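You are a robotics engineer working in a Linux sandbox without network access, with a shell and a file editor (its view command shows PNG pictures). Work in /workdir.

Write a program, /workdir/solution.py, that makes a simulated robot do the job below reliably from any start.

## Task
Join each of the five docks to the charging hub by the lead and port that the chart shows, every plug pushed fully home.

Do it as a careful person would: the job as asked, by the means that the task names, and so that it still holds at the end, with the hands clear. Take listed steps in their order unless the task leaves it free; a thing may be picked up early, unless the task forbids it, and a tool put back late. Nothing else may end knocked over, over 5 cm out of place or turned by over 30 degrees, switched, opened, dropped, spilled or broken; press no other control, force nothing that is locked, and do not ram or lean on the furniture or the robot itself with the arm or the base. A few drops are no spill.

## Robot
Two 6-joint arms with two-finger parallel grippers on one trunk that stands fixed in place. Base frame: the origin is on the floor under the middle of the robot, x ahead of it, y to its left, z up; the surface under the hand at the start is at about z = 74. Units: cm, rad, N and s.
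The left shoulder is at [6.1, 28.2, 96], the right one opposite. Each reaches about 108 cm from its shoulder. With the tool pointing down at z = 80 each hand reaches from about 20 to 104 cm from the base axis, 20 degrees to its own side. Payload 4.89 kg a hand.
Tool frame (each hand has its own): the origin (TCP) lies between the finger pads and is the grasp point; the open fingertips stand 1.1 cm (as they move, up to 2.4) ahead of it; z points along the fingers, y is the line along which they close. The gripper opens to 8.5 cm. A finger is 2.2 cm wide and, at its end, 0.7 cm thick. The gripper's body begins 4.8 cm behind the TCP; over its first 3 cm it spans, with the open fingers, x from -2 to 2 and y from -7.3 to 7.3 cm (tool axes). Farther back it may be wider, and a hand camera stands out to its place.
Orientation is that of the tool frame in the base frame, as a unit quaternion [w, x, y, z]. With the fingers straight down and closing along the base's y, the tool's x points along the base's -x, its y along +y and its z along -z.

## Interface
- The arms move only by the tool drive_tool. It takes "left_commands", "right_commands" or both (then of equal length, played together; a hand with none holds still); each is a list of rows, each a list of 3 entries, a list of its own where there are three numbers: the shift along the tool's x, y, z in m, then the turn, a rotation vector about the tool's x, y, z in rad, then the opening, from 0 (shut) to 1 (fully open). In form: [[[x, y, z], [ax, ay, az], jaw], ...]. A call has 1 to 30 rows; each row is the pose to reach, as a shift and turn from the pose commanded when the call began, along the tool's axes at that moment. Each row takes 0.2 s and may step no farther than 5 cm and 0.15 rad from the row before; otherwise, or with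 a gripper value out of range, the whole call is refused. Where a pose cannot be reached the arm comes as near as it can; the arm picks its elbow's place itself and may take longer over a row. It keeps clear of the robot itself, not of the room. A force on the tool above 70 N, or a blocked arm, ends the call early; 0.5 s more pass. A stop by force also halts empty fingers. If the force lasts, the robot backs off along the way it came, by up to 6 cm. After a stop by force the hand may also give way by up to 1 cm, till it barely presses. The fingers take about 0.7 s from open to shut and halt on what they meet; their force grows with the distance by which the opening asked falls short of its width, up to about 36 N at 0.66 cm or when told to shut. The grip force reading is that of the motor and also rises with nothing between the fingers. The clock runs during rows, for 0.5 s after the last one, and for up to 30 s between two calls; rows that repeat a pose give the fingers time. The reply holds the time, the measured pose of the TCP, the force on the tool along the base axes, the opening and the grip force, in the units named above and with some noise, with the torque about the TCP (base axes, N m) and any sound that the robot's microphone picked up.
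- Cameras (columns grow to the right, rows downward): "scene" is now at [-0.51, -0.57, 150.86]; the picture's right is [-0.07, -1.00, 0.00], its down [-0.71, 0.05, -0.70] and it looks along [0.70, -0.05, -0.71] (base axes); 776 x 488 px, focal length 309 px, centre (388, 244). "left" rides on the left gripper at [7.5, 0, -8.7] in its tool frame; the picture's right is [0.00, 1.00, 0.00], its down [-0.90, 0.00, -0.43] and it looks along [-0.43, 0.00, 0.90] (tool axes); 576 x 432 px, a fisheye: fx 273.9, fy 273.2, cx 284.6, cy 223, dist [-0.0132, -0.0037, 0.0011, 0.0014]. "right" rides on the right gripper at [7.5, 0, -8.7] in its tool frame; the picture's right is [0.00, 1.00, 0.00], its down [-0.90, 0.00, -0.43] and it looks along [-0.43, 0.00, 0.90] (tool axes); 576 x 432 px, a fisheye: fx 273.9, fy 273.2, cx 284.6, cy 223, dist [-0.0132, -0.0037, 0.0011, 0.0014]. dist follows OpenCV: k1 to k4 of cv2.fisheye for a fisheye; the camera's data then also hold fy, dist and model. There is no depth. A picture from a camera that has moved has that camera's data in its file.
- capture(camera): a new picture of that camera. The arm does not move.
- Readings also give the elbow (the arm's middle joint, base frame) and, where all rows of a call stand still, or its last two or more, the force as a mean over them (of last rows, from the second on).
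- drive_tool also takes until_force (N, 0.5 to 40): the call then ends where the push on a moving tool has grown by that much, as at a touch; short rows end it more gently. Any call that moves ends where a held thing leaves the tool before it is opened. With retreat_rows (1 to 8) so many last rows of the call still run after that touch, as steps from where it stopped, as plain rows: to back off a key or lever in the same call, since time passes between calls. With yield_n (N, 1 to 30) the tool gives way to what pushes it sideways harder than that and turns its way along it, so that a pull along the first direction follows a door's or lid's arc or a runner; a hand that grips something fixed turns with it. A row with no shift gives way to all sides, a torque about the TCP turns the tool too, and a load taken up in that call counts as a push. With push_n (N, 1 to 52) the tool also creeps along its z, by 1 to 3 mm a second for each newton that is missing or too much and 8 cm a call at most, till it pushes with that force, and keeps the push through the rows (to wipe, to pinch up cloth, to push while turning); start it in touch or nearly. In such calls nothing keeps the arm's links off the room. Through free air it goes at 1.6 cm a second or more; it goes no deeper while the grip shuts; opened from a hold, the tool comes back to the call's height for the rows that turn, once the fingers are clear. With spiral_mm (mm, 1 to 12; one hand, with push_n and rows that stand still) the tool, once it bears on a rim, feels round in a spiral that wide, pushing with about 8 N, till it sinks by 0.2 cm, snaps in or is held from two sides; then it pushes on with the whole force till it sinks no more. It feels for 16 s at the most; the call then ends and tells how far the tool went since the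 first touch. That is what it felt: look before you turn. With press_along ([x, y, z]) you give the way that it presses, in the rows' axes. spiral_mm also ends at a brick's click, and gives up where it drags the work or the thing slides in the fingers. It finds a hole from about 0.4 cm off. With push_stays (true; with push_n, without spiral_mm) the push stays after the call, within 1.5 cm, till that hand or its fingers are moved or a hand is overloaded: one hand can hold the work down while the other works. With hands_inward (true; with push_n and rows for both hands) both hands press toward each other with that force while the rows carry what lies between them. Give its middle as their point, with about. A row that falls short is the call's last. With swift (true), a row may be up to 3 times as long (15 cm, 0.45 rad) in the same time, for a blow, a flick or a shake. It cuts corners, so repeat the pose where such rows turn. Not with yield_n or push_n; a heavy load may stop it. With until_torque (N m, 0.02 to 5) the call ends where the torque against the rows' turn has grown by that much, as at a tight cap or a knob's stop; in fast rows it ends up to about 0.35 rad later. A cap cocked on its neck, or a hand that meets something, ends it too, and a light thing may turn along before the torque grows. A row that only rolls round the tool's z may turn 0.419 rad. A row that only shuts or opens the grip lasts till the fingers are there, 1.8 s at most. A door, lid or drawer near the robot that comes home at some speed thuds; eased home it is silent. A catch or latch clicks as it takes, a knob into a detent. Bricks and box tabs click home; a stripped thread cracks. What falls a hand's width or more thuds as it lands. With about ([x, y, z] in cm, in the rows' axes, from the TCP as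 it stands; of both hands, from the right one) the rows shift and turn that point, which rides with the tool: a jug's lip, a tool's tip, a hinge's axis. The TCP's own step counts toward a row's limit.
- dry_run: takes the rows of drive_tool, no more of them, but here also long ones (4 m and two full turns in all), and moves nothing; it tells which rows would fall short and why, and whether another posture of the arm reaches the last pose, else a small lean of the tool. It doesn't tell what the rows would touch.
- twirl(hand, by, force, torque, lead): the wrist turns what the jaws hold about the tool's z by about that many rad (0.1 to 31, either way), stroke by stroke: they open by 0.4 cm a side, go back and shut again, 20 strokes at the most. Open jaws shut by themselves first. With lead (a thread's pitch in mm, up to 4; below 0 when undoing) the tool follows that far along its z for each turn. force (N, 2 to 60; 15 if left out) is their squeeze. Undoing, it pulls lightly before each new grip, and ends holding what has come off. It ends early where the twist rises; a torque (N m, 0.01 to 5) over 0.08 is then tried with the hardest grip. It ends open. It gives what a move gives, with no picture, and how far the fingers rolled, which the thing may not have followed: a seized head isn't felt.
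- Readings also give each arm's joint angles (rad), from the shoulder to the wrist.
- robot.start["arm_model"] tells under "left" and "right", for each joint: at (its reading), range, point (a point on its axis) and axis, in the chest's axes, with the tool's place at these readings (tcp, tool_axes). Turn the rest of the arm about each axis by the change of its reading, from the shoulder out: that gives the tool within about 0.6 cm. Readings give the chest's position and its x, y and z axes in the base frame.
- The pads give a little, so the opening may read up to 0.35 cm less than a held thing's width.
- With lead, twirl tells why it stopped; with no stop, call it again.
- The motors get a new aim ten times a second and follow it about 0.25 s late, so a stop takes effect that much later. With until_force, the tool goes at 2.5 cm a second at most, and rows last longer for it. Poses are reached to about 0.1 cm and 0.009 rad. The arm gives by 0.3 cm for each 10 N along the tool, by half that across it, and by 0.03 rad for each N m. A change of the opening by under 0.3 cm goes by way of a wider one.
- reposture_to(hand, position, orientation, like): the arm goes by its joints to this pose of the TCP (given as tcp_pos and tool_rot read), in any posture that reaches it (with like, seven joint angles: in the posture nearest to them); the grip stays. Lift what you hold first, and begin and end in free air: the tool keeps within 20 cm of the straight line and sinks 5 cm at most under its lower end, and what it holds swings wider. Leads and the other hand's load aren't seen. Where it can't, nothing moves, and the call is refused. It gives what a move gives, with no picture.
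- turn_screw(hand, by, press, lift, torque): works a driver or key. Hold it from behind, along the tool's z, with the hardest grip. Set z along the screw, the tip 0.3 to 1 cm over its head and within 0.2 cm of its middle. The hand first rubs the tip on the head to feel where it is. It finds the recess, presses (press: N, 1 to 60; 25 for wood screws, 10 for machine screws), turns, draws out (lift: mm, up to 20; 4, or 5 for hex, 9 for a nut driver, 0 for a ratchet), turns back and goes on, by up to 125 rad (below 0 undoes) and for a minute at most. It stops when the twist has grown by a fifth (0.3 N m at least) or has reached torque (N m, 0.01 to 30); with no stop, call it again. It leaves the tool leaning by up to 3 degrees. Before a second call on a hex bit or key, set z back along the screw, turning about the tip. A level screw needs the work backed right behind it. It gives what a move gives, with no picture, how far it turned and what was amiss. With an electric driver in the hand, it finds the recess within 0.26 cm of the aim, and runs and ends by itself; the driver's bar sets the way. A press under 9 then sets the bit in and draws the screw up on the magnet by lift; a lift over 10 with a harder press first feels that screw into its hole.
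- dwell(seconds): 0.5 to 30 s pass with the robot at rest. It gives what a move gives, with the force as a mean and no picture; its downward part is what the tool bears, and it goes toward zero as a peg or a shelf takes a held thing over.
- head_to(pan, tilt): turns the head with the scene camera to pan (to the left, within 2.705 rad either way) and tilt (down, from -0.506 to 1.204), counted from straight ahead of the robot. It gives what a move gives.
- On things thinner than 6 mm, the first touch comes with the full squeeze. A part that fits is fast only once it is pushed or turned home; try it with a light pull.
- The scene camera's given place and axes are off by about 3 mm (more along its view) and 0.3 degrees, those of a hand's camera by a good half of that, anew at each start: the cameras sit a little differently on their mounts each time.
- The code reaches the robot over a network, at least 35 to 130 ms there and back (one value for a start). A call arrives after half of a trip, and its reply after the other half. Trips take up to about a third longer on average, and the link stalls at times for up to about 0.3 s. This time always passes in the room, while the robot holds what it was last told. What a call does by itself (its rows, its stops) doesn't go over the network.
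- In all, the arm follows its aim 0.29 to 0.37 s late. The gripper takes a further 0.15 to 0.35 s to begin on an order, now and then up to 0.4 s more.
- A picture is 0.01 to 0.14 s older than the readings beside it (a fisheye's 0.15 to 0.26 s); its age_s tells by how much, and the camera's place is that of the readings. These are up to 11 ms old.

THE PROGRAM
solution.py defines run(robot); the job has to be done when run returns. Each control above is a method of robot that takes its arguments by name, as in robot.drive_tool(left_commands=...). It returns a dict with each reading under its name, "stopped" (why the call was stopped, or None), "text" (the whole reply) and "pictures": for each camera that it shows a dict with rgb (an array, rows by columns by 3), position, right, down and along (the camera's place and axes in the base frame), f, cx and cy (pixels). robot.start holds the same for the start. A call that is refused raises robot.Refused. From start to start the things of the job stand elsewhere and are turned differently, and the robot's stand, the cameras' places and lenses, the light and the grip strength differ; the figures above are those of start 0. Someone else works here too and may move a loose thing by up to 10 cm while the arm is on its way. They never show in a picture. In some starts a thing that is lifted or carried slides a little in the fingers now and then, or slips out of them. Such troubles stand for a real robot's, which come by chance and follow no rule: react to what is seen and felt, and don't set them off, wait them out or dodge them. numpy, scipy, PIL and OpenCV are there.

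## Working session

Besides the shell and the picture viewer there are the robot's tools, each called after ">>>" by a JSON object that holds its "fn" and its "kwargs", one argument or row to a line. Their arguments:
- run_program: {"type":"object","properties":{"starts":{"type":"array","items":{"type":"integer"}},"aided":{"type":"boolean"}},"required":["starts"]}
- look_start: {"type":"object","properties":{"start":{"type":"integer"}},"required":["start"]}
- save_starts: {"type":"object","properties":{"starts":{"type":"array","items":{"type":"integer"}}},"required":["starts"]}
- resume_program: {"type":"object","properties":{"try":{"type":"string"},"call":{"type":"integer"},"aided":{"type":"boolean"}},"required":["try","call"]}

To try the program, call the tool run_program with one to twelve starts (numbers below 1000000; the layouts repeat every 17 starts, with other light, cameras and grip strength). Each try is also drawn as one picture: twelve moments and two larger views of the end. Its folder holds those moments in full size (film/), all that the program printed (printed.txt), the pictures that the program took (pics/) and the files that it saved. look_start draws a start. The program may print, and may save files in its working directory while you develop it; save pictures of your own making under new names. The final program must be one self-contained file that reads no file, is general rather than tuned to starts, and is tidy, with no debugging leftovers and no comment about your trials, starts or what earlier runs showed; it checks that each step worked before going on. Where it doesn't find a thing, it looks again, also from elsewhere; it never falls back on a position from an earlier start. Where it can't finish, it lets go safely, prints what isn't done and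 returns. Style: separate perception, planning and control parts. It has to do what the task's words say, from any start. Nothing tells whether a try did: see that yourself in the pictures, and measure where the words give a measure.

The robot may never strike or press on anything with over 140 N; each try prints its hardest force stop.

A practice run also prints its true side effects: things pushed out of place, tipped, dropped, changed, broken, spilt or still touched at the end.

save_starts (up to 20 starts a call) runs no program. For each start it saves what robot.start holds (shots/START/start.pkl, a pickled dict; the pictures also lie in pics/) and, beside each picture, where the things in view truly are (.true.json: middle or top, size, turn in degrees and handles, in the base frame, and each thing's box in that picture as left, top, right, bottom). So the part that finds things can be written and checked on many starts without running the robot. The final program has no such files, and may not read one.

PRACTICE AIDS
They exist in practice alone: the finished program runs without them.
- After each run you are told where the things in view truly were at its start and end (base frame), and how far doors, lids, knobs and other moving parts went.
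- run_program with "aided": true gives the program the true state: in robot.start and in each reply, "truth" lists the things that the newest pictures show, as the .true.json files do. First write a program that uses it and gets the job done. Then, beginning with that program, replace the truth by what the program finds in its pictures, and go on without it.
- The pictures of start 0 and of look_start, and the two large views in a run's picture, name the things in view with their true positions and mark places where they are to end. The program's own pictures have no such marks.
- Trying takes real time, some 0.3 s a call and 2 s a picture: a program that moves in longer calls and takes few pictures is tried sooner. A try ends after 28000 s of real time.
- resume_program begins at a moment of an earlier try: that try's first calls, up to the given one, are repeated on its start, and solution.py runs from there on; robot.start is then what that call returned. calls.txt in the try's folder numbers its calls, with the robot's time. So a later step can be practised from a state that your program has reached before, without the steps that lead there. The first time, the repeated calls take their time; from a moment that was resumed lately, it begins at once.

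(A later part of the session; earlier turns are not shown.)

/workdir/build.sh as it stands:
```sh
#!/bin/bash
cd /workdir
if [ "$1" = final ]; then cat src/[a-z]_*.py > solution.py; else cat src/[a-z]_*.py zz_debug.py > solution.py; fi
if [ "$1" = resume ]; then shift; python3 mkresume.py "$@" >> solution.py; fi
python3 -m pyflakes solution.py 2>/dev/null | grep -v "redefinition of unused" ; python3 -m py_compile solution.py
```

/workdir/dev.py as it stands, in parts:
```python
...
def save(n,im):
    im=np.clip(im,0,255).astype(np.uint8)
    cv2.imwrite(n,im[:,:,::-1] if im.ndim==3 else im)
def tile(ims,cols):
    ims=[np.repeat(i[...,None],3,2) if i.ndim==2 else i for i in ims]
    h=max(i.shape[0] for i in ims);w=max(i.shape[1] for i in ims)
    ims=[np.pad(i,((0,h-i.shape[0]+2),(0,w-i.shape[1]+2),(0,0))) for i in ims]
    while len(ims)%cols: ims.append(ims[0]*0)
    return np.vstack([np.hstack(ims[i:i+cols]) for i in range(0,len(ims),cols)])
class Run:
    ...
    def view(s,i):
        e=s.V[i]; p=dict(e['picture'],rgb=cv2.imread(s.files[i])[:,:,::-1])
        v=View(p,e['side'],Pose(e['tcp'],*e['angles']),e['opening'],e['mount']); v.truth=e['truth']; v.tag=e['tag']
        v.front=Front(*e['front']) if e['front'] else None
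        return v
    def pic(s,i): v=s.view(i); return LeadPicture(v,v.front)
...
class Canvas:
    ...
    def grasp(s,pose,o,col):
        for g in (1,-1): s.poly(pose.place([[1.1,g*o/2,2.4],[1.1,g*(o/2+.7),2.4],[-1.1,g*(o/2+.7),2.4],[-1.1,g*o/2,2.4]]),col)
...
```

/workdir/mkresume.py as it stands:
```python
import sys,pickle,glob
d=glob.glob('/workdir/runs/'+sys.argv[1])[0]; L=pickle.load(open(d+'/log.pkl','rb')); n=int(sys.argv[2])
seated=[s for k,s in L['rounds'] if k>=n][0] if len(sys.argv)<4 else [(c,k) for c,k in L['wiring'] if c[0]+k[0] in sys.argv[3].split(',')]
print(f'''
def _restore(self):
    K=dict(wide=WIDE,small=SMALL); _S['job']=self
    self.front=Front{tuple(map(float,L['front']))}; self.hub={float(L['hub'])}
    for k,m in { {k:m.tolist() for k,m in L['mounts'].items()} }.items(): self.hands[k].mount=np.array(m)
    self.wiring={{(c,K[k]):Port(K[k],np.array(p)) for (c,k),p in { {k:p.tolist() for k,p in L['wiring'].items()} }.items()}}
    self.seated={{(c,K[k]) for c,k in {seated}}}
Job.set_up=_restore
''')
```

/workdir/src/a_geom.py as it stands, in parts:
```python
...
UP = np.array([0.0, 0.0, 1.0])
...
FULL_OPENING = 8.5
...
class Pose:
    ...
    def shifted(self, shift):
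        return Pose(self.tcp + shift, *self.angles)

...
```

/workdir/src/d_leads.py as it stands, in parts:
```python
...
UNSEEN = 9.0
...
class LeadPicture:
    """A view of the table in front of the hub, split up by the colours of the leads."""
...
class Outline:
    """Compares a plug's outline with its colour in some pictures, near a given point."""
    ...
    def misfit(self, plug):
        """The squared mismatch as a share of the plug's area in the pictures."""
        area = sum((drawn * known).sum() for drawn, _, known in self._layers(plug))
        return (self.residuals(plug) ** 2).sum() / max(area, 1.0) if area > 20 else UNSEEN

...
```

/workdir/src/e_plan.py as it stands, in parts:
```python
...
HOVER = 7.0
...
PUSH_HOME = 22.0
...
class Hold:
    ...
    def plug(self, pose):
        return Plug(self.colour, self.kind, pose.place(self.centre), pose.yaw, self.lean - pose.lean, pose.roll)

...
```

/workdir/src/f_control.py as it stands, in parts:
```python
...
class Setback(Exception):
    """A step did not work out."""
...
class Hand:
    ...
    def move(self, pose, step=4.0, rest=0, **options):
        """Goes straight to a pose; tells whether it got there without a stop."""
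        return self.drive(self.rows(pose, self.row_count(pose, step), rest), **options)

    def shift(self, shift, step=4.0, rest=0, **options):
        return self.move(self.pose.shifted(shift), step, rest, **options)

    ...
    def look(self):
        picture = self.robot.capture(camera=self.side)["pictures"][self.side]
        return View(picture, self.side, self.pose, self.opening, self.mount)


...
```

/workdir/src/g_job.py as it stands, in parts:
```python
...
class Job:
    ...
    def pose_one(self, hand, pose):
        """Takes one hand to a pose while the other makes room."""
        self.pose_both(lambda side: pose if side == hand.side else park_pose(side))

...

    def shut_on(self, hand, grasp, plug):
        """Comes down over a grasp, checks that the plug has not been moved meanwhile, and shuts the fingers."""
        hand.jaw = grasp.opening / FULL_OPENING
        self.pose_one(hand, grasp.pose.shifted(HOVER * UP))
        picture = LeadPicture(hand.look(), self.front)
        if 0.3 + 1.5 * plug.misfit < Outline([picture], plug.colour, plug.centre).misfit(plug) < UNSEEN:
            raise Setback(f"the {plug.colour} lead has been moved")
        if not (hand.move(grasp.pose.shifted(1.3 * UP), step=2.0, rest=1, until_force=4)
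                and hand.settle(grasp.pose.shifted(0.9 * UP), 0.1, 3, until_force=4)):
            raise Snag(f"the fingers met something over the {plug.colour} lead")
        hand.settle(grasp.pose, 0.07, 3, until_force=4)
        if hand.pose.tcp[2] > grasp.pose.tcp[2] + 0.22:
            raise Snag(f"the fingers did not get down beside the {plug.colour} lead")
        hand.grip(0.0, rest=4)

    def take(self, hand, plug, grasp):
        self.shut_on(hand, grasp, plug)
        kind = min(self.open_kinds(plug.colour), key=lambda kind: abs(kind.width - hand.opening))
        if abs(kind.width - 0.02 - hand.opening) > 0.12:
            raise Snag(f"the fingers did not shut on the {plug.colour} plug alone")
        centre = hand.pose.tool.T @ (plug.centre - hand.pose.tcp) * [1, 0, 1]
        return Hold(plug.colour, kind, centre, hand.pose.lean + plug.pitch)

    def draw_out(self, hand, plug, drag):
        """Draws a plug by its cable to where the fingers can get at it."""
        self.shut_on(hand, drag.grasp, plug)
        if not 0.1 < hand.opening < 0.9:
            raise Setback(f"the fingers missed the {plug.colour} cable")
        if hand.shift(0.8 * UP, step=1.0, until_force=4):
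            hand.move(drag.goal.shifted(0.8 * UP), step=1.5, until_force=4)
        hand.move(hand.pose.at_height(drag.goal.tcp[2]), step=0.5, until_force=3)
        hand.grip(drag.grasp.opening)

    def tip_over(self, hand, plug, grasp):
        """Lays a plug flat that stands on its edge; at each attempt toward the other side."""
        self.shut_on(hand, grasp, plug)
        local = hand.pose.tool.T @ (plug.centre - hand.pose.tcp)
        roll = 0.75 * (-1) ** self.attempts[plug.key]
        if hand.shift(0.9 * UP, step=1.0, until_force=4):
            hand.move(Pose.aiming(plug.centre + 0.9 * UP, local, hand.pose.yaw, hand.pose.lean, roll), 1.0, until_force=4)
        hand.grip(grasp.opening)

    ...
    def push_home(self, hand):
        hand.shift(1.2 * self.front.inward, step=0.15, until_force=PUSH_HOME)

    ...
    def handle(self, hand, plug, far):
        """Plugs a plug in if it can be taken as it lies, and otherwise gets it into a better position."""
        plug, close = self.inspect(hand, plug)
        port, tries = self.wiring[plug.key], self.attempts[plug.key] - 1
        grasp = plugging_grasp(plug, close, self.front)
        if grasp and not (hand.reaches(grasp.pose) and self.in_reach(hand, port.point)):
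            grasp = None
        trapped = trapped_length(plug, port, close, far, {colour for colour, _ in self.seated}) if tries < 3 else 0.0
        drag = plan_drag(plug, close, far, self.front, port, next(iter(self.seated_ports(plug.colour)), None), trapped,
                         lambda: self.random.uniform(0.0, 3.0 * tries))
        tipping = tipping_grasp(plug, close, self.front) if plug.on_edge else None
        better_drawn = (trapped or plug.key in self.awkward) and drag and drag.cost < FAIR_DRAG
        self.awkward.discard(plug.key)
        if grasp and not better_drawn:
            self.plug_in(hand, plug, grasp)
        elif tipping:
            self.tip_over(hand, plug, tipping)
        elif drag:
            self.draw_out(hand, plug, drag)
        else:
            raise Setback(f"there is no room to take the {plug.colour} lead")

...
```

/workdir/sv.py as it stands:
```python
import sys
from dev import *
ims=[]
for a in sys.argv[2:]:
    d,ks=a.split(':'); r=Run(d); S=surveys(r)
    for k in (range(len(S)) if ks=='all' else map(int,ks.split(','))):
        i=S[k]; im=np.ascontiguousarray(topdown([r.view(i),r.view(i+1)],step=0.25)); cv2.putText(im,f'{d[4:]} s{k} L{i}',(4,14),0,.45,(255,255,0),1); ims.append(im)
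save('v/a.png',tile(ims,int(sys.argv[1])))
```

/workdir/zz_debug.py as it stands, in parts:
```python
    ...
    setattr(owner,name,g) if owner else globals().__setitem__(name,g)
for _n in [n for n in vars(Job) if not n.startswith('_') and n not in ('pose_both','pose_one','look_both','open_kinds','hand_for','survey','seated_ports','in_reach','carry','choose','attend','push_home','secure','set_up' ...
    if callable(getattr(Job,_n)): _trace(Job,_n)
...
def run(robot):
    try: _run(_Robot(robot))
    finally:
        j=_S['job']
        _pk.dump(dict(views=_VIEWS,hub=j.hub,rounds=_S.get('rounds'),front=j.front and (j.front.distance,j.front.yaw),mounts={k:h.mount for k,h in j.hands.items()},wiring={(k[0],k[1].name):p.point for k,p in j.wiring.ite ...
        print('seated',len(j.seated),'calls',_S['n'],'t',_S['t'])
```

>>> {"fn": "run_program", "kwargs": {
  "starts": [1,4,15],
  "aided": true
}}

```text
start 1: the program ran to its end; ended at 805 s after 492 calls; force stops 0; side effects: none; picture: runs/010_start1/film.png
truly, at the start (base frame, cm): yellow lead middle [55.7, -8.1, 74.2]; yellow wide plug middle [66.5, -2.2, 74.4], turned -80.0 degrees; yellow small plug middle [68.2, -10.0, 74.4], turned -81.0 degrees; blue lead middle [47.1, 14.8, 74.2]; blue wide plug middle [58.9, 19.0, 74.4], turned -89.0 degrees; blue small plug middle [58.8, 11.0, 74.4], turned -89.0 degrees; white lead middle [53.4, -25.2, 74.2]; white wide plug middle [65.6, -22.3, 74.4], turned -95.0 degrees; white small plug middle [64.8, -30.2, 74.4], turned -95.0 degrees; red lead middle [56.2, -9.5, 74.4]; red wide plug middle [69.0, -6.3, 74.4], turned -91.0 degrees; red small plug middle [66.9, -14.2, 74.4], turned -93.0 degrees; green lead middle [53.7, -47.4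, 74.2]; green wide plug middle [63.6, -39.7, 74.4], turned -71.0 degrees; green small plug middle [66.1, -47.3, 74.4], turned -71.0 degrees
truly, at the end (base frame, cm): yellow lead middle [65.7, 10.4, 77.0]; yellow wide plug middle [73.7, -1.4, 78.0], turned -90.0 degrees; yellow small plug middle [73.6, 23.0, 78.0], turned -89.0 degrees; blue lead middle [63.7, 9.1, 76.0]; blue wide plug middle [73.7, 2.2, 78.0], turned -90.0 degrees; blue small plug middle [73.6, 12.5, 78.0], turned -90.0 degrees; white lead middle [62.6, -13.7, 75.9]; white wide plug middle [73.7, -5.0, 78.0], turned -90.0 degrees; white small plug middle [73.6, -22.5, 78.0], turned -90.0 degrees; red lead middle [63.2, -23.2, 76.2]; red wide plug middle [73.7, -12.2, 78.0], turned -90.0 degrees; red small plug middle [73.6, -32.5, 78.0], turned -90.0 degrees; green lead middle [66.4, -25.5, 76.8]; green wide plug middle [73.7, -8.6, 78.0], turned -90.0 degrees; green small plug middle [73.6, -42.5, 78.0], turned -90.0 degrees
seated 10 calls 492 t 805.2

start 4: the program ran to its end; ended at 754 s after 458 calls; force stops 0; side effects: none; picture: runs/010_start4/film.png
truly, at the start (base frame, cm): yellow lead middle [59.1, 18.2, 74.2]; yellow wide plug middle [70.8, 23.1, 74.4], turned -84.0 degrees; yellow small plug middle [70.9, 15.4, 74.4], turned -87.0 degrees; blue lead middle [54.8, 30.8, 74.4]; blue wide plug middle [65.4, 32.3, 74.5], turned 100.0 degrees; blue small plug middle [62.3, 20.8, 74.5], turned 38.0 degrees; white lead middle [50.6, -7.8, 74.2]; white wide plug middle [61.6, -2.0, 74.4], turned -81.0 degrees; white small plug middle [62.8, -9.9, 74.4], turned -81.0 degrees; red lead middle [61.1, 2.8, 74.2]; red wide plug middle [71.2, 9.5, 74.4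], turned -70.0 degrees; red small plug middle [73.8, 1.9, 74.4], turned -70.0 degrees; green lead middle [53.1, -27.6, 74.2]; green wide plug middle [64.0, -21.5, 74.4], turned -79.0 degrees; green small plug middle [65.3, -29.3, 74.4], turned -79.0 degrees
truly, at the end (base frame, cm): yellow lead middle [71.1, 25.7, 76.2]; yellow wide plug middle [78.7, 13.6, 78.0], turned -90.0 degrees; yellow small plug middle [78.6, 38.0, 78.0], turned -90.0 degrees; blue lead middle [70.8, 16.7, 76.8]; blue wide plug middle [78.7, 17.2, 78.0], turned 90.0 degrees; blue small plug middle [78.6, 27.5, 78.0], turned 90.0 degrees; white lead middle [67.7, 1.1, 76.0]; white wide plug middle [78.7, 10.0, 78.0], turned -90.0 degrees; white small plug middle [78.6, -7.4, 78.0], turned -90.0 degrees; red lead middle [68.0, -6.7, 75.9]; red wide plug middle [78.7, 2.8, 78.0], turned -90.0 degrees; red small plug middle [78.6, -17.4, 78.0], turned -90.0 degrees; green lead middle [71.3, -10.4, 77.1]; green wide plug middle [78.7, 6.5, 77.9], turned -90.0 degrees; green small plug middle [78.6, -27.5, 78.0], turned -90.0 degrees
seated 10 calls 458 t 753.5

start 15: the program crashed; ended at 446 s after 285 calls; force stops 0; side effects: none; picture: runs/010_start15/film.png
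truly, at the start (base frame, cm): yellow lead middle [61.4, 19.7, 74.3]; yellow wide plug middle [72.6, 26.1, 74.4], turned -80.0 degrees; yellow small plug middle [73.3, 17.8, 74.5], turned -77.0 degrees; blue lead middle [60.7, 30.8, 74.2]; blue wide plug middle [68.9, 40.3, 74.4], turned -59.0 degrees; blue small plug middle [72.8, 33.3, 74.4], turned -59.0 degrees; white lead middle [54.7, -13.0, 74.2]; white wide plug middle [65.5, -6.6, 74.4], turned -78.0 degrees; white small plug middle [67.0, -14.5, 74.4], turned -78.0 degrees; red lead middle [61.3, 17.4, 74.4]; red wide plug middle [73.7, 11.6, 74.4], turned -123.0 degrees; red small plug middle [66.0, 7.0, 74.4], turned -130.0 degrees; green lead middle [53.4, -23.1, 74.2]; green wide plug middle [65.6, -20.4, 74.4], turned -97.0 degrees; green small plug middle [64.6, -28.4, 74.4], turned -97.0 degrees
truly, at the end (base frame, cm): yellow lead middle [60.1, 10.3, 74.3]; yellow wide plug middle [70.4, 24.2, 74.4], turned -52.0 degrees; yellow small plug middle [69.6, 4.0, 74.5], turned -57.0 degrees; blue lead middle [68.4, 22.4, 76.1]; blue wide plug middle [78.7, 17.2, 78.0], turned -90.0 degrees; blue small plug middle [78.6, 27.5, 78.0], turned -90.0 degrees; white lead middle [68.0, -0.9, 76.1]; white wide plug middle [78.7, 10.0, 78.0], turned -90.0 degrees; white small plug middle [78.6, -7.5, 78.0], turned -90.0 degrees; red lead middle [68.6, -5.5, 76.2]; red wide plug middle [78.7, 2.8, 78.0], turned -90.0 degrees; red small plug middle [78.6, -17.5, 78.0], turned -90.0 degrees; green lead middle [53.4, -23.1, 74.2]; green wide plug middle [65.6, -20.4, 74.4], turned -97.0 degrees; green small plug middle [64.6, -28.4, 74.4], turned -97.0 degrees; charging chart middle [104.4, 6.7, 92.9],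 turned -93.0 degrees
seated 6 calls 285 t 445.8
Traceback (most recent call last):
  File "solution.py", line 1630, in run
    try: _run(_Robot(robot))
         ~~~~^^^^^^^^^^^^^^^
  File "solution.py", line 1540, in run
    part()
    ~~~~^^
  File "solution.py", line 1599, in g
    try: r=f(*a,**k)
           ~^^^^^^^^
  File "solution.py", line 1517, in work
    self.attend(self.choose(plugs, clutter), clutter)
    ~~~~~~~~~~~^^^^^^^^^^^^^^^^^^^^^^^^^^^^^^^^^^^^^^
  File "solution.py", line 1498, in attend
    self.handle(hand, plug, far)
    ~~~~~~~~~~~^^^^^^^^^^^^^^^^^
  File "solution.py", line 1599, in g
    try: r=f(*a,**k)
           ~^^^^^^^^
  File "solution.py", line 1469, in handle
    drag = plan_drag(plug, close, far, self.front, port, next(iter(self.seated_ports(plug.colour)), None), trapped,
  File "solution.py", line 1599, in g
    try: r=f(*a,**k)
           ~^^^^^^^^
  File "solution.py", line 1004, in plan_drag
    drags.append(Drag(grasp, goal, cost + chance()))
                                          ~~~~~~^^
  File "solution.py", line 1470, in <lambda>
    lambda: self.random.uniform(0.0, 3.0 * tries))
            ~~~~~~~~~~~~~~~~~~~^^^^^^^^^^^^^^^^^^
  File "numpy/random/_generator.pyx", line 1098, in numpy.random._generator.Generator.uniform
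  File "numpy/random/_common.pyx", line 635, in numpy.random._common.cont
  File "numpy/random/_common.pyx", line 433, in numpy.random._common.check_constraint
ValueError: high - low < 0
```

```bash
cd /workdir; ./lg.sh '010_*'; tail -22 runs/010_start15/log.txt | cut -c1-220; python3 sv.py 3 010_start1:1,3,5,7,9,11 010_start4:1,3,5,7,9,10 010_start15:2,4,6
```

```text
== 010_start1 seated 10 calls 492 t 805.2  r:yw l:bs l:bw l:ys r:ww r:ws
  #235 L68 r:rs trap4.00 DRAG11 
  #262 L74 r:rw trap8.00 DRAG54  r:gs r:gw l:rs
  #393 L107 r:rs DRAG16 
  #416 L113 r:rs DRAG13  r:rs
  CHECK 0.10 0.05 0.05 0.05 0 0 0 0.05 0.05 0.05
== 010_start15 ValueError: high - low < 0  l:rw r:ww
  #93 L31 r:ws snap 0.20 
  #126 L40 r:rs trap5.00 DRAG15 
  #152 L46 r:rs trap3.00 DRAG7  r:rs l:bs l:bw
  #277 L79 l:ys trap5.00 ValueError('high - low < 0') !! work ValueError('high - low < 0')
== 010_start4 seated 10 calls 458 t 753.5  r:ws r:rs l:rw
  #123 L40 l:ww DRAG7 Setback('the white lead has been moved') 
  #138 L46 l:ww DRAG8 Setback('the white lead has been moved') 
  #152 L52 l:ww DRAG8 Setback('the white lead has been moved')  r:gs
  #199 L67 r:gw SLID[ 0.07 -0.05  0.26]t92@72 snap 0.15 
  #231 L76 l:bs DRAG6  l:ys l:yw l:bs l:bw
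  #384 L118 l:ww DRAG12  l:ww
  CHECK 0.10 0.05 0.10 0.10 0.05 0.10 0.10 0.10 0.05 0.05
   #270 t428.7 l n5 Pose([78.31 17.18 80.3 ] [ 0.    0.27 -0.  ]) F [-0.1 -0.   0.2] w 2.57  
   #271 t429.7 l n3 Pose([78.33 17.18 80.32] [-0.    0.26 -0.  ]) F [-0.3  0.2  0.5] w 2.57 [6] stopped in row 2 (left hand): FORCE
  > is_home [left [blue wide]]
   #273 look76 left 
   < seat_gap -0.00
  < is_home True
 > withdraw [left]
  #274 t432.5 l n1 Pose([73.89 17.14 88.91] [-0.   0.3 -0. ]) F [-0.2  0.4 -0.6] w 2.57  
 #276 look77 left 
 #277 look78 right 
 SURVEY yw(70,4,0.6 m0.12 c3.79) ys(70,24,0.8E m0.11 c3.25) gw(66,-20,-0.1 m0.01 c5.86) gs(65,-28,-0.1 m0.02 c3.47)
 > handle [left Plug(yellow small [70.01 24.35 74.7 ] y0.77 p0.00 r1.57 m0.11) .]
  > inspect [left Plug(yellow small [70.01 24.35 74.7 ] y0.77 p0.00 r1.57 m0.11)]
   #281 look79 left 
   #283 look80 left 
   #285 look81 left 
  < inspect [Plug(yellow wide [70.37 24.15 74.45] y0.65 p0.00 r0.00 m0.11) .]
    TRUE ([70.4, 24.2, 74.4], 0.66)
  < trapped_length 5.00
   !! plan_drag ValueError('high - low < 0')
  !! handle ValueError('high - low < 0')
 !! work ValueError('high - low < 0')
```

View /workdir/v/a.png

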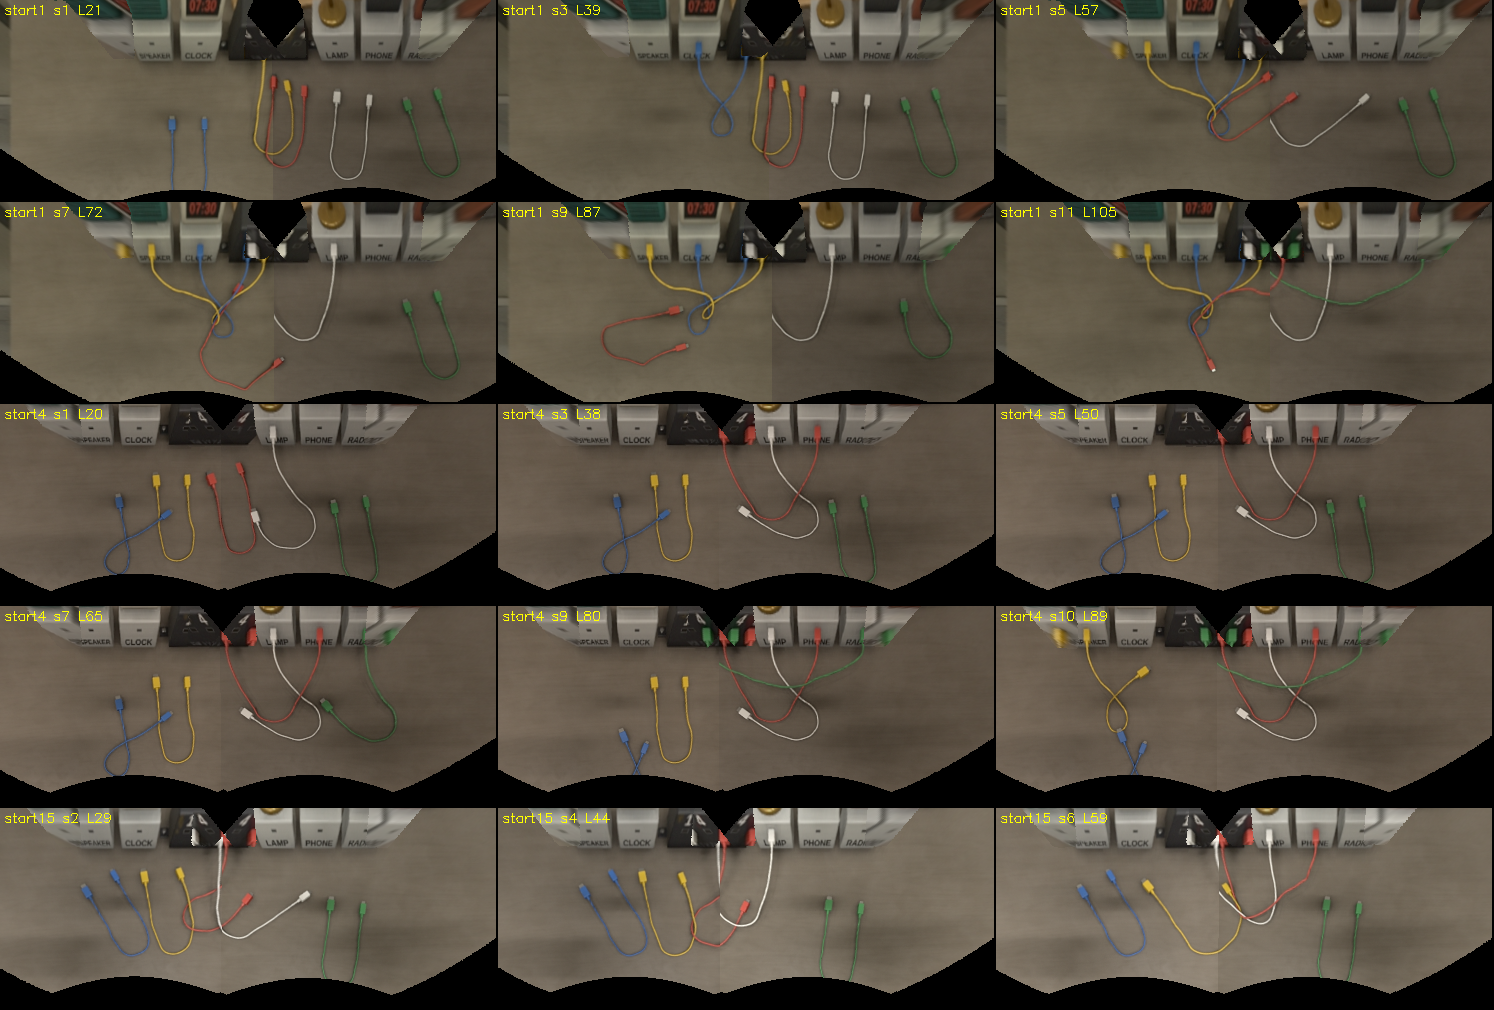

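```bash
cd /workdir && grep -n "#270 t428" -B12 runs/010_start15/log.txt | cut -c1-200; grep -c "\[6\] stopped" runs/010_*/log.txt; grep -h -A3 "look72 " runs/010_start4/log.txt | cut -c1-200; grep -h -B7 "look72 " runs/010_start4/log.txt | cut -c1-200; cat > t8.py <<'E'
from dev import *
r=Run('010_start4'); ims=[]
for i in (40,41,42,43):
    p=r.pic(i); ims+=[p.view.rgb[60:330,150:430],255*np.dstack([p.shares['white'],p.table*0.3,p.shares['red']])[60:330,150:430]]
save('v/a.png',tile([i[::-1,::-1] for i in ims],4))
E
python3 t8.py
```

```text
300-  #261 look74 left TRUE blue wide plug [68.8, 40.3, 74.5] tilt 90 local [-0.22  0.04  2.46]
301-  > bring [left Hold(blue wide [-0.21 -0.    2.51] l0.298) Port[79.92 17.19 78.02]]
302-   #262 t406.2 l n3 Pose([67.99 39.78 82.55] [0.53 0.3  0.01]) F [ 0.2 -0.6  0. ] w 1.72 [5] 
303-   #263 t416.3 l n12 Pose([74.87 17.3  82.7 ] [0.01 0.3  0.  ]) F [ 0.7 -0.4  0. ] w 1.72 [5] 
304-   #264 t417.9 l n2 Pose([75.77 17.11 80.37] [-0.   0.3  0. ]) F [ 0.   0.  -0.5] w 1.72 [5] 
305-  #265 look75 left TRUE blue wide plug [76.7, 17.1, 78.0] tilt 90 local [-0.19 -0.01  2.54]
306-  > insert [left Hold(blue wide [-0.21 -0.    2.51] l0.298) Port[79.92 17.19 78.02]]
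307-   #266 t419.3 l n3 Pose([76.52 17.25 80.35] [-0.   0.3  0. ]) F [-0.5  0.3  0.6] w 1.72 [8] 
308-   #267 t420.3 l n2 Pose([76.4  17.15 80.36] [-0.   0.3  0. ]) F [ 0.5 -0.1  0.5] w 1.72 [8] 
309-   #268 t423.6 l n13 Pose([77.77 17.21 80.38] [-0.    0.29  0.  ]) F [-15.6   0.5   3.8] w 1.72 [18] heard: snap
310-   #269 t425.8 l n8 Pose([78.32 17.18 80.3 ] [ 0.    0.26 -0.  ]) F [-37.1   3.3   3.8] w 1.67 [22.00] 
311-  > let_go [left]
312:   #270 t428.7 l n5 Pose([78.31 17.18 80.3 ] [ 0.    0.27 -0.  ]) F [-0.1 -0.   0.2] w 2.57  
runs/010_start1/log.txt:1
runs/010_start15/log.txt:1
runs/010_start4/log.txt:0
  #220 look72 right TRUE green wide plug [76.8, 6.4, 77.8] tilt 92 local [-0.24 -0.03  2.66]
  > insert [right Hold(green wide [-0.21  0.    2.43] l0.293) Port[79.9   6.41 77.99]]
   #221 t358.6 r n3 Pose([76.39  6.42 80.24] [0.   0.29 0.  ]) F [-0.2  0.2  0.1] w 1.67 [8] 
   #222 t362.4 r n13 Pose([77.7   6.44 80.3 ] [ 0.    0.28 -0.  ]) F [-1.2 -1.2  1.7] w 1.67 [18] heard: snap stopped in row 13 (right hand): FORCE
    #215 t340.2 r n5 Pose([ 64.26 -20.16  76.71] [0.71 0.29 0.  ]) F [ 0.  -0.1 -0.2] w 1.74  
  < take Hold(green wide [-0.21  0.    2.43] l0.293)
  #216 look71 right TRUE green wide plug [65.0, -19.5, 74.5] tilt 90 local [-0.31  0.02  2.4 ]
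  > bring [right Hold(green wide [-0.21  0.    2.43] l0.293) Port[79.9   6.41 77.99]]
   #217 t343.3 r n3 Pose([ 64.24 -20.17  82.48] [0.71 0.29 0.  ]) F [0.1 0.3 0. ] w 1.67 [5] 
   #218 t355.4 r n15 Pose([74.81  6.34 82.64] [0.  0.3 0. ]) F [ 0.  -0.3 -0.8] w 1.67 [5] 
   #219 t357.2 r n2 Pose([75.79  6.42 80.27] [-0.   0.3  0. ]) F [ 0.7 -0.6 -1.1] w 1.67 [5] 
  #220 look72 right TRUE green wide plug [76.8, 6.4, 77.8] tilt 92 local [-0.24 -0.03  2.66]
```

View /workdir/v/a.png

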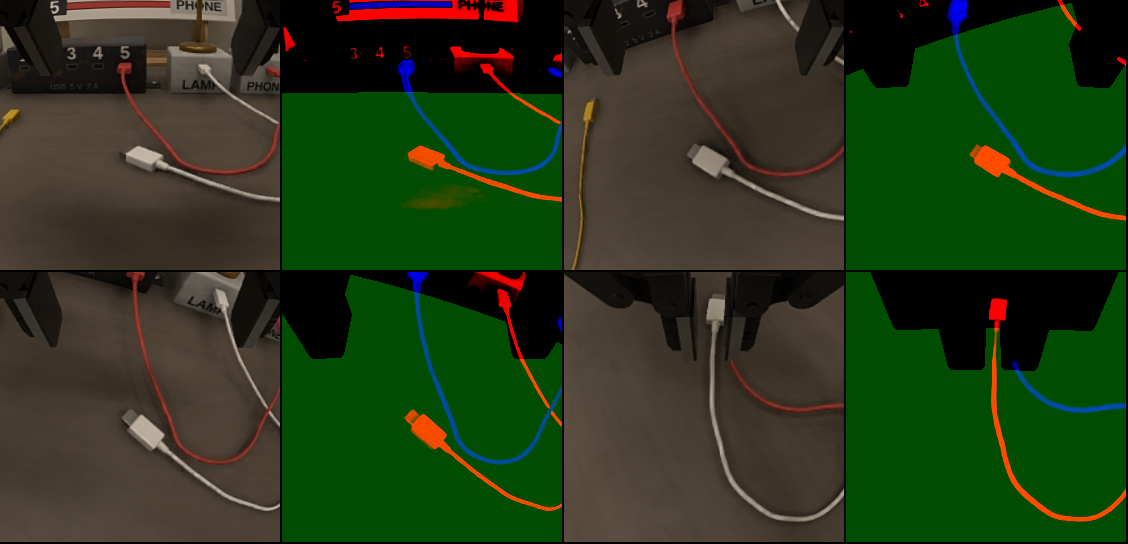

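```bash
cd /workdir && python3 - <<'E'
s=open('src/g_job.py').read()
old=s[s.index("    def shut_on("):s.index("        if not (hand.move(grasp.pose.shifted(1.3 * UP)")]
new='''    def hover(self, hand, grasp):
        hand.jaw = grasp.opening / FULL_OPENING
        self.pose_one(hand, grasp.pose.shifted(HOVER * UP))

    def shut_on(self, hand, grasp, plug):
        """Comes down from over a grasp, feeling for anything in the way, and shuts the fingers."""
'''
s=s.replace(old,new)
s=s.replace('''    def take(self, hand, plug, grasp):
        self.shut_on(hand, grasp, plug)
''','''    def take(self, hand, plug, grasp):
        self.hover(hand, grasp)
        picture = LeadPicture(hand.look(), self.front)
        if 0.3 + 1.5 * plug.misfit < Outline([picture], plug.colour, plug.centre).misfit(plug) < UNSEEN:
            raise Setback(f"the {plug.colour} lead has been moved")
        self.shut_on(hand, grasp, plug)
''')
s=s.replace("        self.shut_on(hand, drag.grasp, plug)\n","        self.hover(hand, drag.grasp)\n        self.shut_on(hand, drag.grasp, plug)\n")
s=s.replace('''other side."""
        self.shut_on(hand, grasp, plug)''','''other side."""
        self.hover(hand, grasp)
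        self.shut_on(hand, grasp, plug)''')
s=s.replace('''        hand.shift(1.2 * self.front.inward, step=0.15, until_force=PUSH_HOME)''','''        missing = np.clip(PUSH_HOME + hand.force @ self.front.inward, 4.0, PUSH_HOME)
        hand.shift(1.2 * self.front.inward, step=0.15, until_force=float(missing))''')
s=s.replace("self.wiring[plug.key], self.attempts[plug.key] - 1","self.wiring[plug.key], max(self.attempts[plug.key] - 1, 0)")
open('src/g_job.py','w').write(s)
s=open('zz_debug.py').read()
s=s.replace("'secure','set_up'","'hover','secure','set_up'")
s=s.replace("'calls',_S['n'],'t',_S['t'])","'calls',_S['n'],'t',_S['t'],'cpu',round(_tm.process_time()))")
open('zz_debug.py','w').write(s)
E
./build.sh; for d in runs/010_*; do stat -c '%w %y' $d/log.txt | cut -d' ' -f2,5; done
```

```text
04:59:18.614231706 05:21:32.982280476
04:59:18.442231699 05:12:31.002260667
04:59:18.554231704 05:19:01.346274934
```

>>> {"fn": "run_program", "kwargs": {
  "starts": [15,2,5,6],
  "aided": true
}}

```text
start 15: the program ran to its end; ended at 706 s after 443 calls; force stops 0; side effects: none; picture: runs/011_start15/film.png
truly, at the start (base frame, cm): yellow lead middle [61.4, 19.7, 74.3]; yellow wide plug middle [72.6, 26.1, 74.4], turned -80.0 degrees; yellow small plug middle [73.3, 17.8, 74.5], turned -77.0 degrees; blue lead middle [60.7, 30.8, 74.2]; blue wide plug middle [68.9, 40.3, 74.4], turned -59.0 degrees; blue small plug middle [72.8, 33.3, 74.4], turned -59.0 degrees; white lead middle [54.7, -13.0, 74.2]; white wide plug middle [65.5, -6.6, 74.4], turned -78.0 degrees; white small plug middle [67.0, -14.5, 74.4], turned -78.0 degrees; red lead middle [61.3, 17.4, 74.4]; red wide plug middle [73.7, 11.6, 74.4], turned -123.0 degrees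; red small plug middle [66.0, 7.0, 74.4], turned -130.0 degrees; green lead middle [53.4, -23.1, 74.2]; green wide plug middle [65.6, -20.4, 74.4], turned -97.0 degrees; green small plug middle [64.6, -28.4, 74.4], turned -97.0 degrees
truly, at the end (base frame, cm): yellow lead middle [69.3, 25.7, 77.3]; yellow wide plug middle [78.7, 13.6, 78.0], turned -90.0 degrees; yellow small plug middle [78.6, 38.0, 78.0], turned -90.0 degrees; blue lead middle [68.5, 22.4, 75.9]; blue wide plug middle [78.7, 17.2, 78.0], turned -90.0 degrees; blue small plug middle [78.6, 27.5, 78.0], turned -90.0 degrees; white lead middle [68.1, -1.1, 76.1]; white wide plug middle [78.7, 10.0, 78.0], turned -90.0 degrees; white small plug middle [78.6, -7.5, 78.0], turned -90.0 degrees; red lead middle [68.4, -6.1, 76.1]; red wide plug middle [78.7, 2.8, 78.0], turned -90.0 degrees; red small plug middle [78.6, -17.5, 78.0], turned -90.0 degrees; green lead middle [71.3, -10.5, 77.2]; green wide plug middle [78.7, 6.4, 78.0], turned -90.0 degrees; green small plug middle [78.6, -27.5, 78.0], turned -90.0 degrees
seated 10 calls 443 t 706.3 cpu 39

start 2: the program ran to its end; ended at 701 s after 438 calls; force stops 0; side effects: none; picture: runs/011_start2/film.png
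truly, at the start (base frame, cm): yellow lead middle [68.2, 13.0, 74.3]; yellow wide plug middle [80.4, 17.5, 74.4], turned -97.0 degrees; yellow small plug middle [79.3, 9.6, 74.4], turned -97.0 degrees; blue lead middle [56.3, 9.5, 74.2]; blue wide plug middle [65.9, 17.4, 74.4], turned -69.0 degrees; blue small plug middle [68.6, 9.9, 74.4], turned -69.0 degrees; white lead middle [65.4, -16.4, 74.2]; white wide plug middle [77.9, -15.6, 74.4], turned -105.0 degrees; white small plug middle [75.8, -23.3, 74.4], turned -105.0 degrees; red lead middle [67.1, -1.8, 74.2]; red wide plug middle [79.6, -0.8, 74.4], turned -104.0 degrees; red small plug middle [77.5, -8.6, 74.4], turned -104.0 degrees; green lead middle [65.9, -38.4, 74.2]; green wide plug middle [77.2, -33.1, 74.4], turned -83.0 degrees; green small plug middle [78.0, -41.1, 74.4], turned -83.0 degrees
truly, at the end (base frame, cm): yellow lead middle [76.1, 15.5, 76.7]; yellow wide plug middle [83.7, 3.6, 78.0], turned -90.0 degrees; yellow small plug middle [83.6, 28.0, 78.1], turned -89.0 degrees; blue lead middle [73.3, 12.8, 76.2]; blue wide plug middle [83.7, 7.2, 78.0], turned -90.0 degrees; blue small plug middle [83.6, 17.5, 78.0], turned -90.0 degrees; white lead middle [72.6, -8.8, 76.1]; white wide plug middle [83.7, 0.0, 78.0], turned -90.0 degrees; white small plug middle [83.6, -17.5, 78.0], turned -90.0 degrees; red lead middle [72.9, -17.3, 75.8]; red wide plug middle [83.7, -7.2, 78.0], turned -90.0 degrees; red small plug middle [83.6, -27.5, 78.0], turned -90.0 degrees; green lead middle [76.4, -20.5, 77.0]; green wide plug middle [83.7, -3.6, 78.0], turned -90.0 degrees; green small plug middle [83.6, -37.5, 78.0], turned -90.0 degrees
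seated 10 calls 438 t 701.3 cpu 39

start 5: the program ran to its end; ended at 728 s after 439 calls; force stops 0; side effects: none; picture: runs/011_start5/film.png
truly, at the start (base frame, cm): yellow lead middle [55.8, 9.0, 74.4]; yellow wide plug middle [65.8, 16.0, 74.5], turned -74.0 degrees; yellow small plug middle [68.4, 8.5, 74.5], turned -75.0 degrees; blue lead middle [59.8, 37.7, 74.2]; blue wide plug middle [72.3, 36.9, 74.4], turned -113.0 degrees; blue small plug middle [69.1, 29.5, 74.4], turned -113.0 degrees; white lead middle [61.2, -10.1, 74.2]; white wide plug middle [73.7, -9.1, 74.4], turned -104.0 degrees; white small plug middle [71.6, -16.8, 74.4], turned -104.0 degrees; red lead middle [62.2, 11.1, 74.2]; red wide plug middle [74.7, 10.7, 74.4], turned -111.0 degrees; red small plug middle [71.7, 3.2, 74.4], turned -111.0 degrees; green lead middle [52.7, -37.1, 74.2]; green wide plug middle [59.5, -26.6, 74.4], turned -52.0 degrees; green small plug middle [64.3, -33.0, 74.4], turned -52.0 degrees
truly, at the end (base frame, cm): yellow lead middle [70.0, 22.4, 77.3]; yellow wide plug middle [78.7, 8.6, 78.0], turned -90.0 degrees; yellow small plug middle [78.6, 33.0, 78.0], turned -90.0 degrees; blue lead middle [68.5, 17.9, 76.0]; blue wide plug middle [78.7, 12.2, 78.0], turned -90.0 degrees; blue small plug middle [78.6, 22.5, 78.0], turned -90.0 degrees; white lead middle [68.0, -5.6, 76.0]; white wide plug middle [78.7, 5.0, 78.0], turned -90.0 degrees; white small plug middle [78.6, -12.5, 78.0], turned -90.0 degrees; red lead middle [68.8, -9.9, 76.0]; red wide plug middle [78.7, -2.2, 78.0], turned -90.0 degrees; red small plug middle [78.6, -22.5, 78.0], turned -90.0 degrees; green lead middle [71.4, -15.5, 77.0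]; green wide plug middle [78.7, 1.4, 78.0], turned -90.0 degrees; green small plug middle [78.6, -32.5, 78.0], turned -90.0 degrees
seated 10 calls 439 t 727.7 cpu 38

start 6: the program ran to its end; ended at 722 s after 463 calls; force stops 0; side effects: none; picture: runs/011_start6/film.png
truly, at the start (base frame, cm): yellow lead middle [54.1, 17.5, 74.3]; yellow wide plug middle [65.1, 26.4, 74.4], turned -63.0 degrees; yellow small plug middle [64.5, 17.7, 74.5], turned -60.0 degrees; blue lead middle [61.2, 42.8, 74.2]; blue wide plug middle [73.5, 40.8, 74.4], turned -118.0 degrees; blue small plug middle [69.7, 33.8, 74.4], turned -118.0 degrees; white lead middle [53.2, -4.3, 74.2]; white wide plug middle [64.5, 1.2, 74.4], turned -83.0 degrees; white small plug middle [65.4, -6.8, 74.4], turned -83.0 degrees; red lead middle [62.0, 9.7, 74.2]; red wide plug middle [74.2, 11.3, 74.4], turned -101.0 degrees; red small plug middle [72.9, 3.5, 74.4], turned -102.0 degrees; green lead middle [54.5, -21.9, 74.2]; green wide plug middle [65.4, -15.8, 74.4], turned -79.0 degrees; green small plug middle [66.8, -23.6, 74.4], turned -79.0 degrees
truly, at the end (base frame, cm): yellow lead middle [74.7, 27.5, 77.9]; yellow wide plug middle [78.7, 18.6, 78.0], turned -90.0 degrees; yellow small plug middle [78.6, 43.0, 78.0], turned -88.0 degrees; blue lead middle [68.5, 28.4, 76.1]; blue wide plug middle [78.7, 22.2, 78.0], turned -90.0 degrees; blue small plug middle [78.6, 32.5, 78.0], turned -90.0 degrees; white lead middle [67.6, 6.0, 75.9]; white wide plug middle [78.7, 15.0, 78.0], turned -90.0 degrees; white small plug middle [78.6, -2.5, 78.0], turned -90.0 degrees; red lead middle [67.9, -2.2, 76.0]; red wide plug middle [78.7, 7.8, 78.0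], turned -90.0 degrees; red small plug middle [78.6, -12.5, 78.0], turned -90.0 degrees; green lead middle [71.3, -5.5, 77.1]; green wide plug middle [78.7, 11.4, 78.1], turned -90.0 degrees; green small plug middle [78.6, -22.5, 78.0], turned -90.0 degrees
seated 10 calls 463 t 721.7 cpu 37
```

```bash
cd /workdir; ./lg.sh '011_*'; grep -h "\[6\] stopped" runs/011_*/log.txt | wc -l; cp -r src src_011
```

```text
== 011_start15 seated 10 calls 443 t 706.3 cpu 39  l:rw r:ww
  #90 L31 r:ws snap 0.20 
  #123 L40 r:rs trap5.00 DRAG15 
  #148 L45 r:rs trap2.50 DRAG7  r:rs
  #209 L59 l:ys trap4.50 DRAG15  l:bs l:yw l:bw l:ys r:gs r:gw
  CHECK 0.10 0.05 0.05 0.10 0.05 0.05 0.10 0.20 0.10 0.05
== 011_start2 seated 10 calls 438 t 701.3 cpu 39  r:rs r:rw l:yw l:bs l:ys l:bw
  #230 L67 r:ww trap8.00 DRAG11  r:gs r:gw
  #325 L90 r:ws DRAG4  r:ws r:ww
  CHECK 0.10 0.10 0.05 0.05 0 0 0.05 0.10 0.05 0.05
== 011_start5 seated 10 calls 439 t 727.7 cpu 38  l:rw
  #57 L22 r:rs DRAG7  r:rs l:bs l:yw l:bw
  #215 L63 l:ys DRAG14  l:ys
  #269 L77 r:ww trap9.00 snap -0.05 
  #303 L86 r:ws DRAG5  r:ws r:gs r:gw
  CHECK 0.10 0.05 0.05 0.05 0 0.05 0 0.10 0.05 0.05
== 011_start6 seated 10 calls 463 t 721.7 cpu 37  l:bw l:bs l:ys
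  #125 L40 l:yw trap0.50 DRAG5  l:yw l:rw r:ww r:ws r:rs
  #319 L90 r:gs miss miss miss miss Setback('the green plug did not go into its port')  r:gs r:gw
  CHECK 0.15 0.05 0.05 0 0 0.05 0.05 0.10 0 0
0
```

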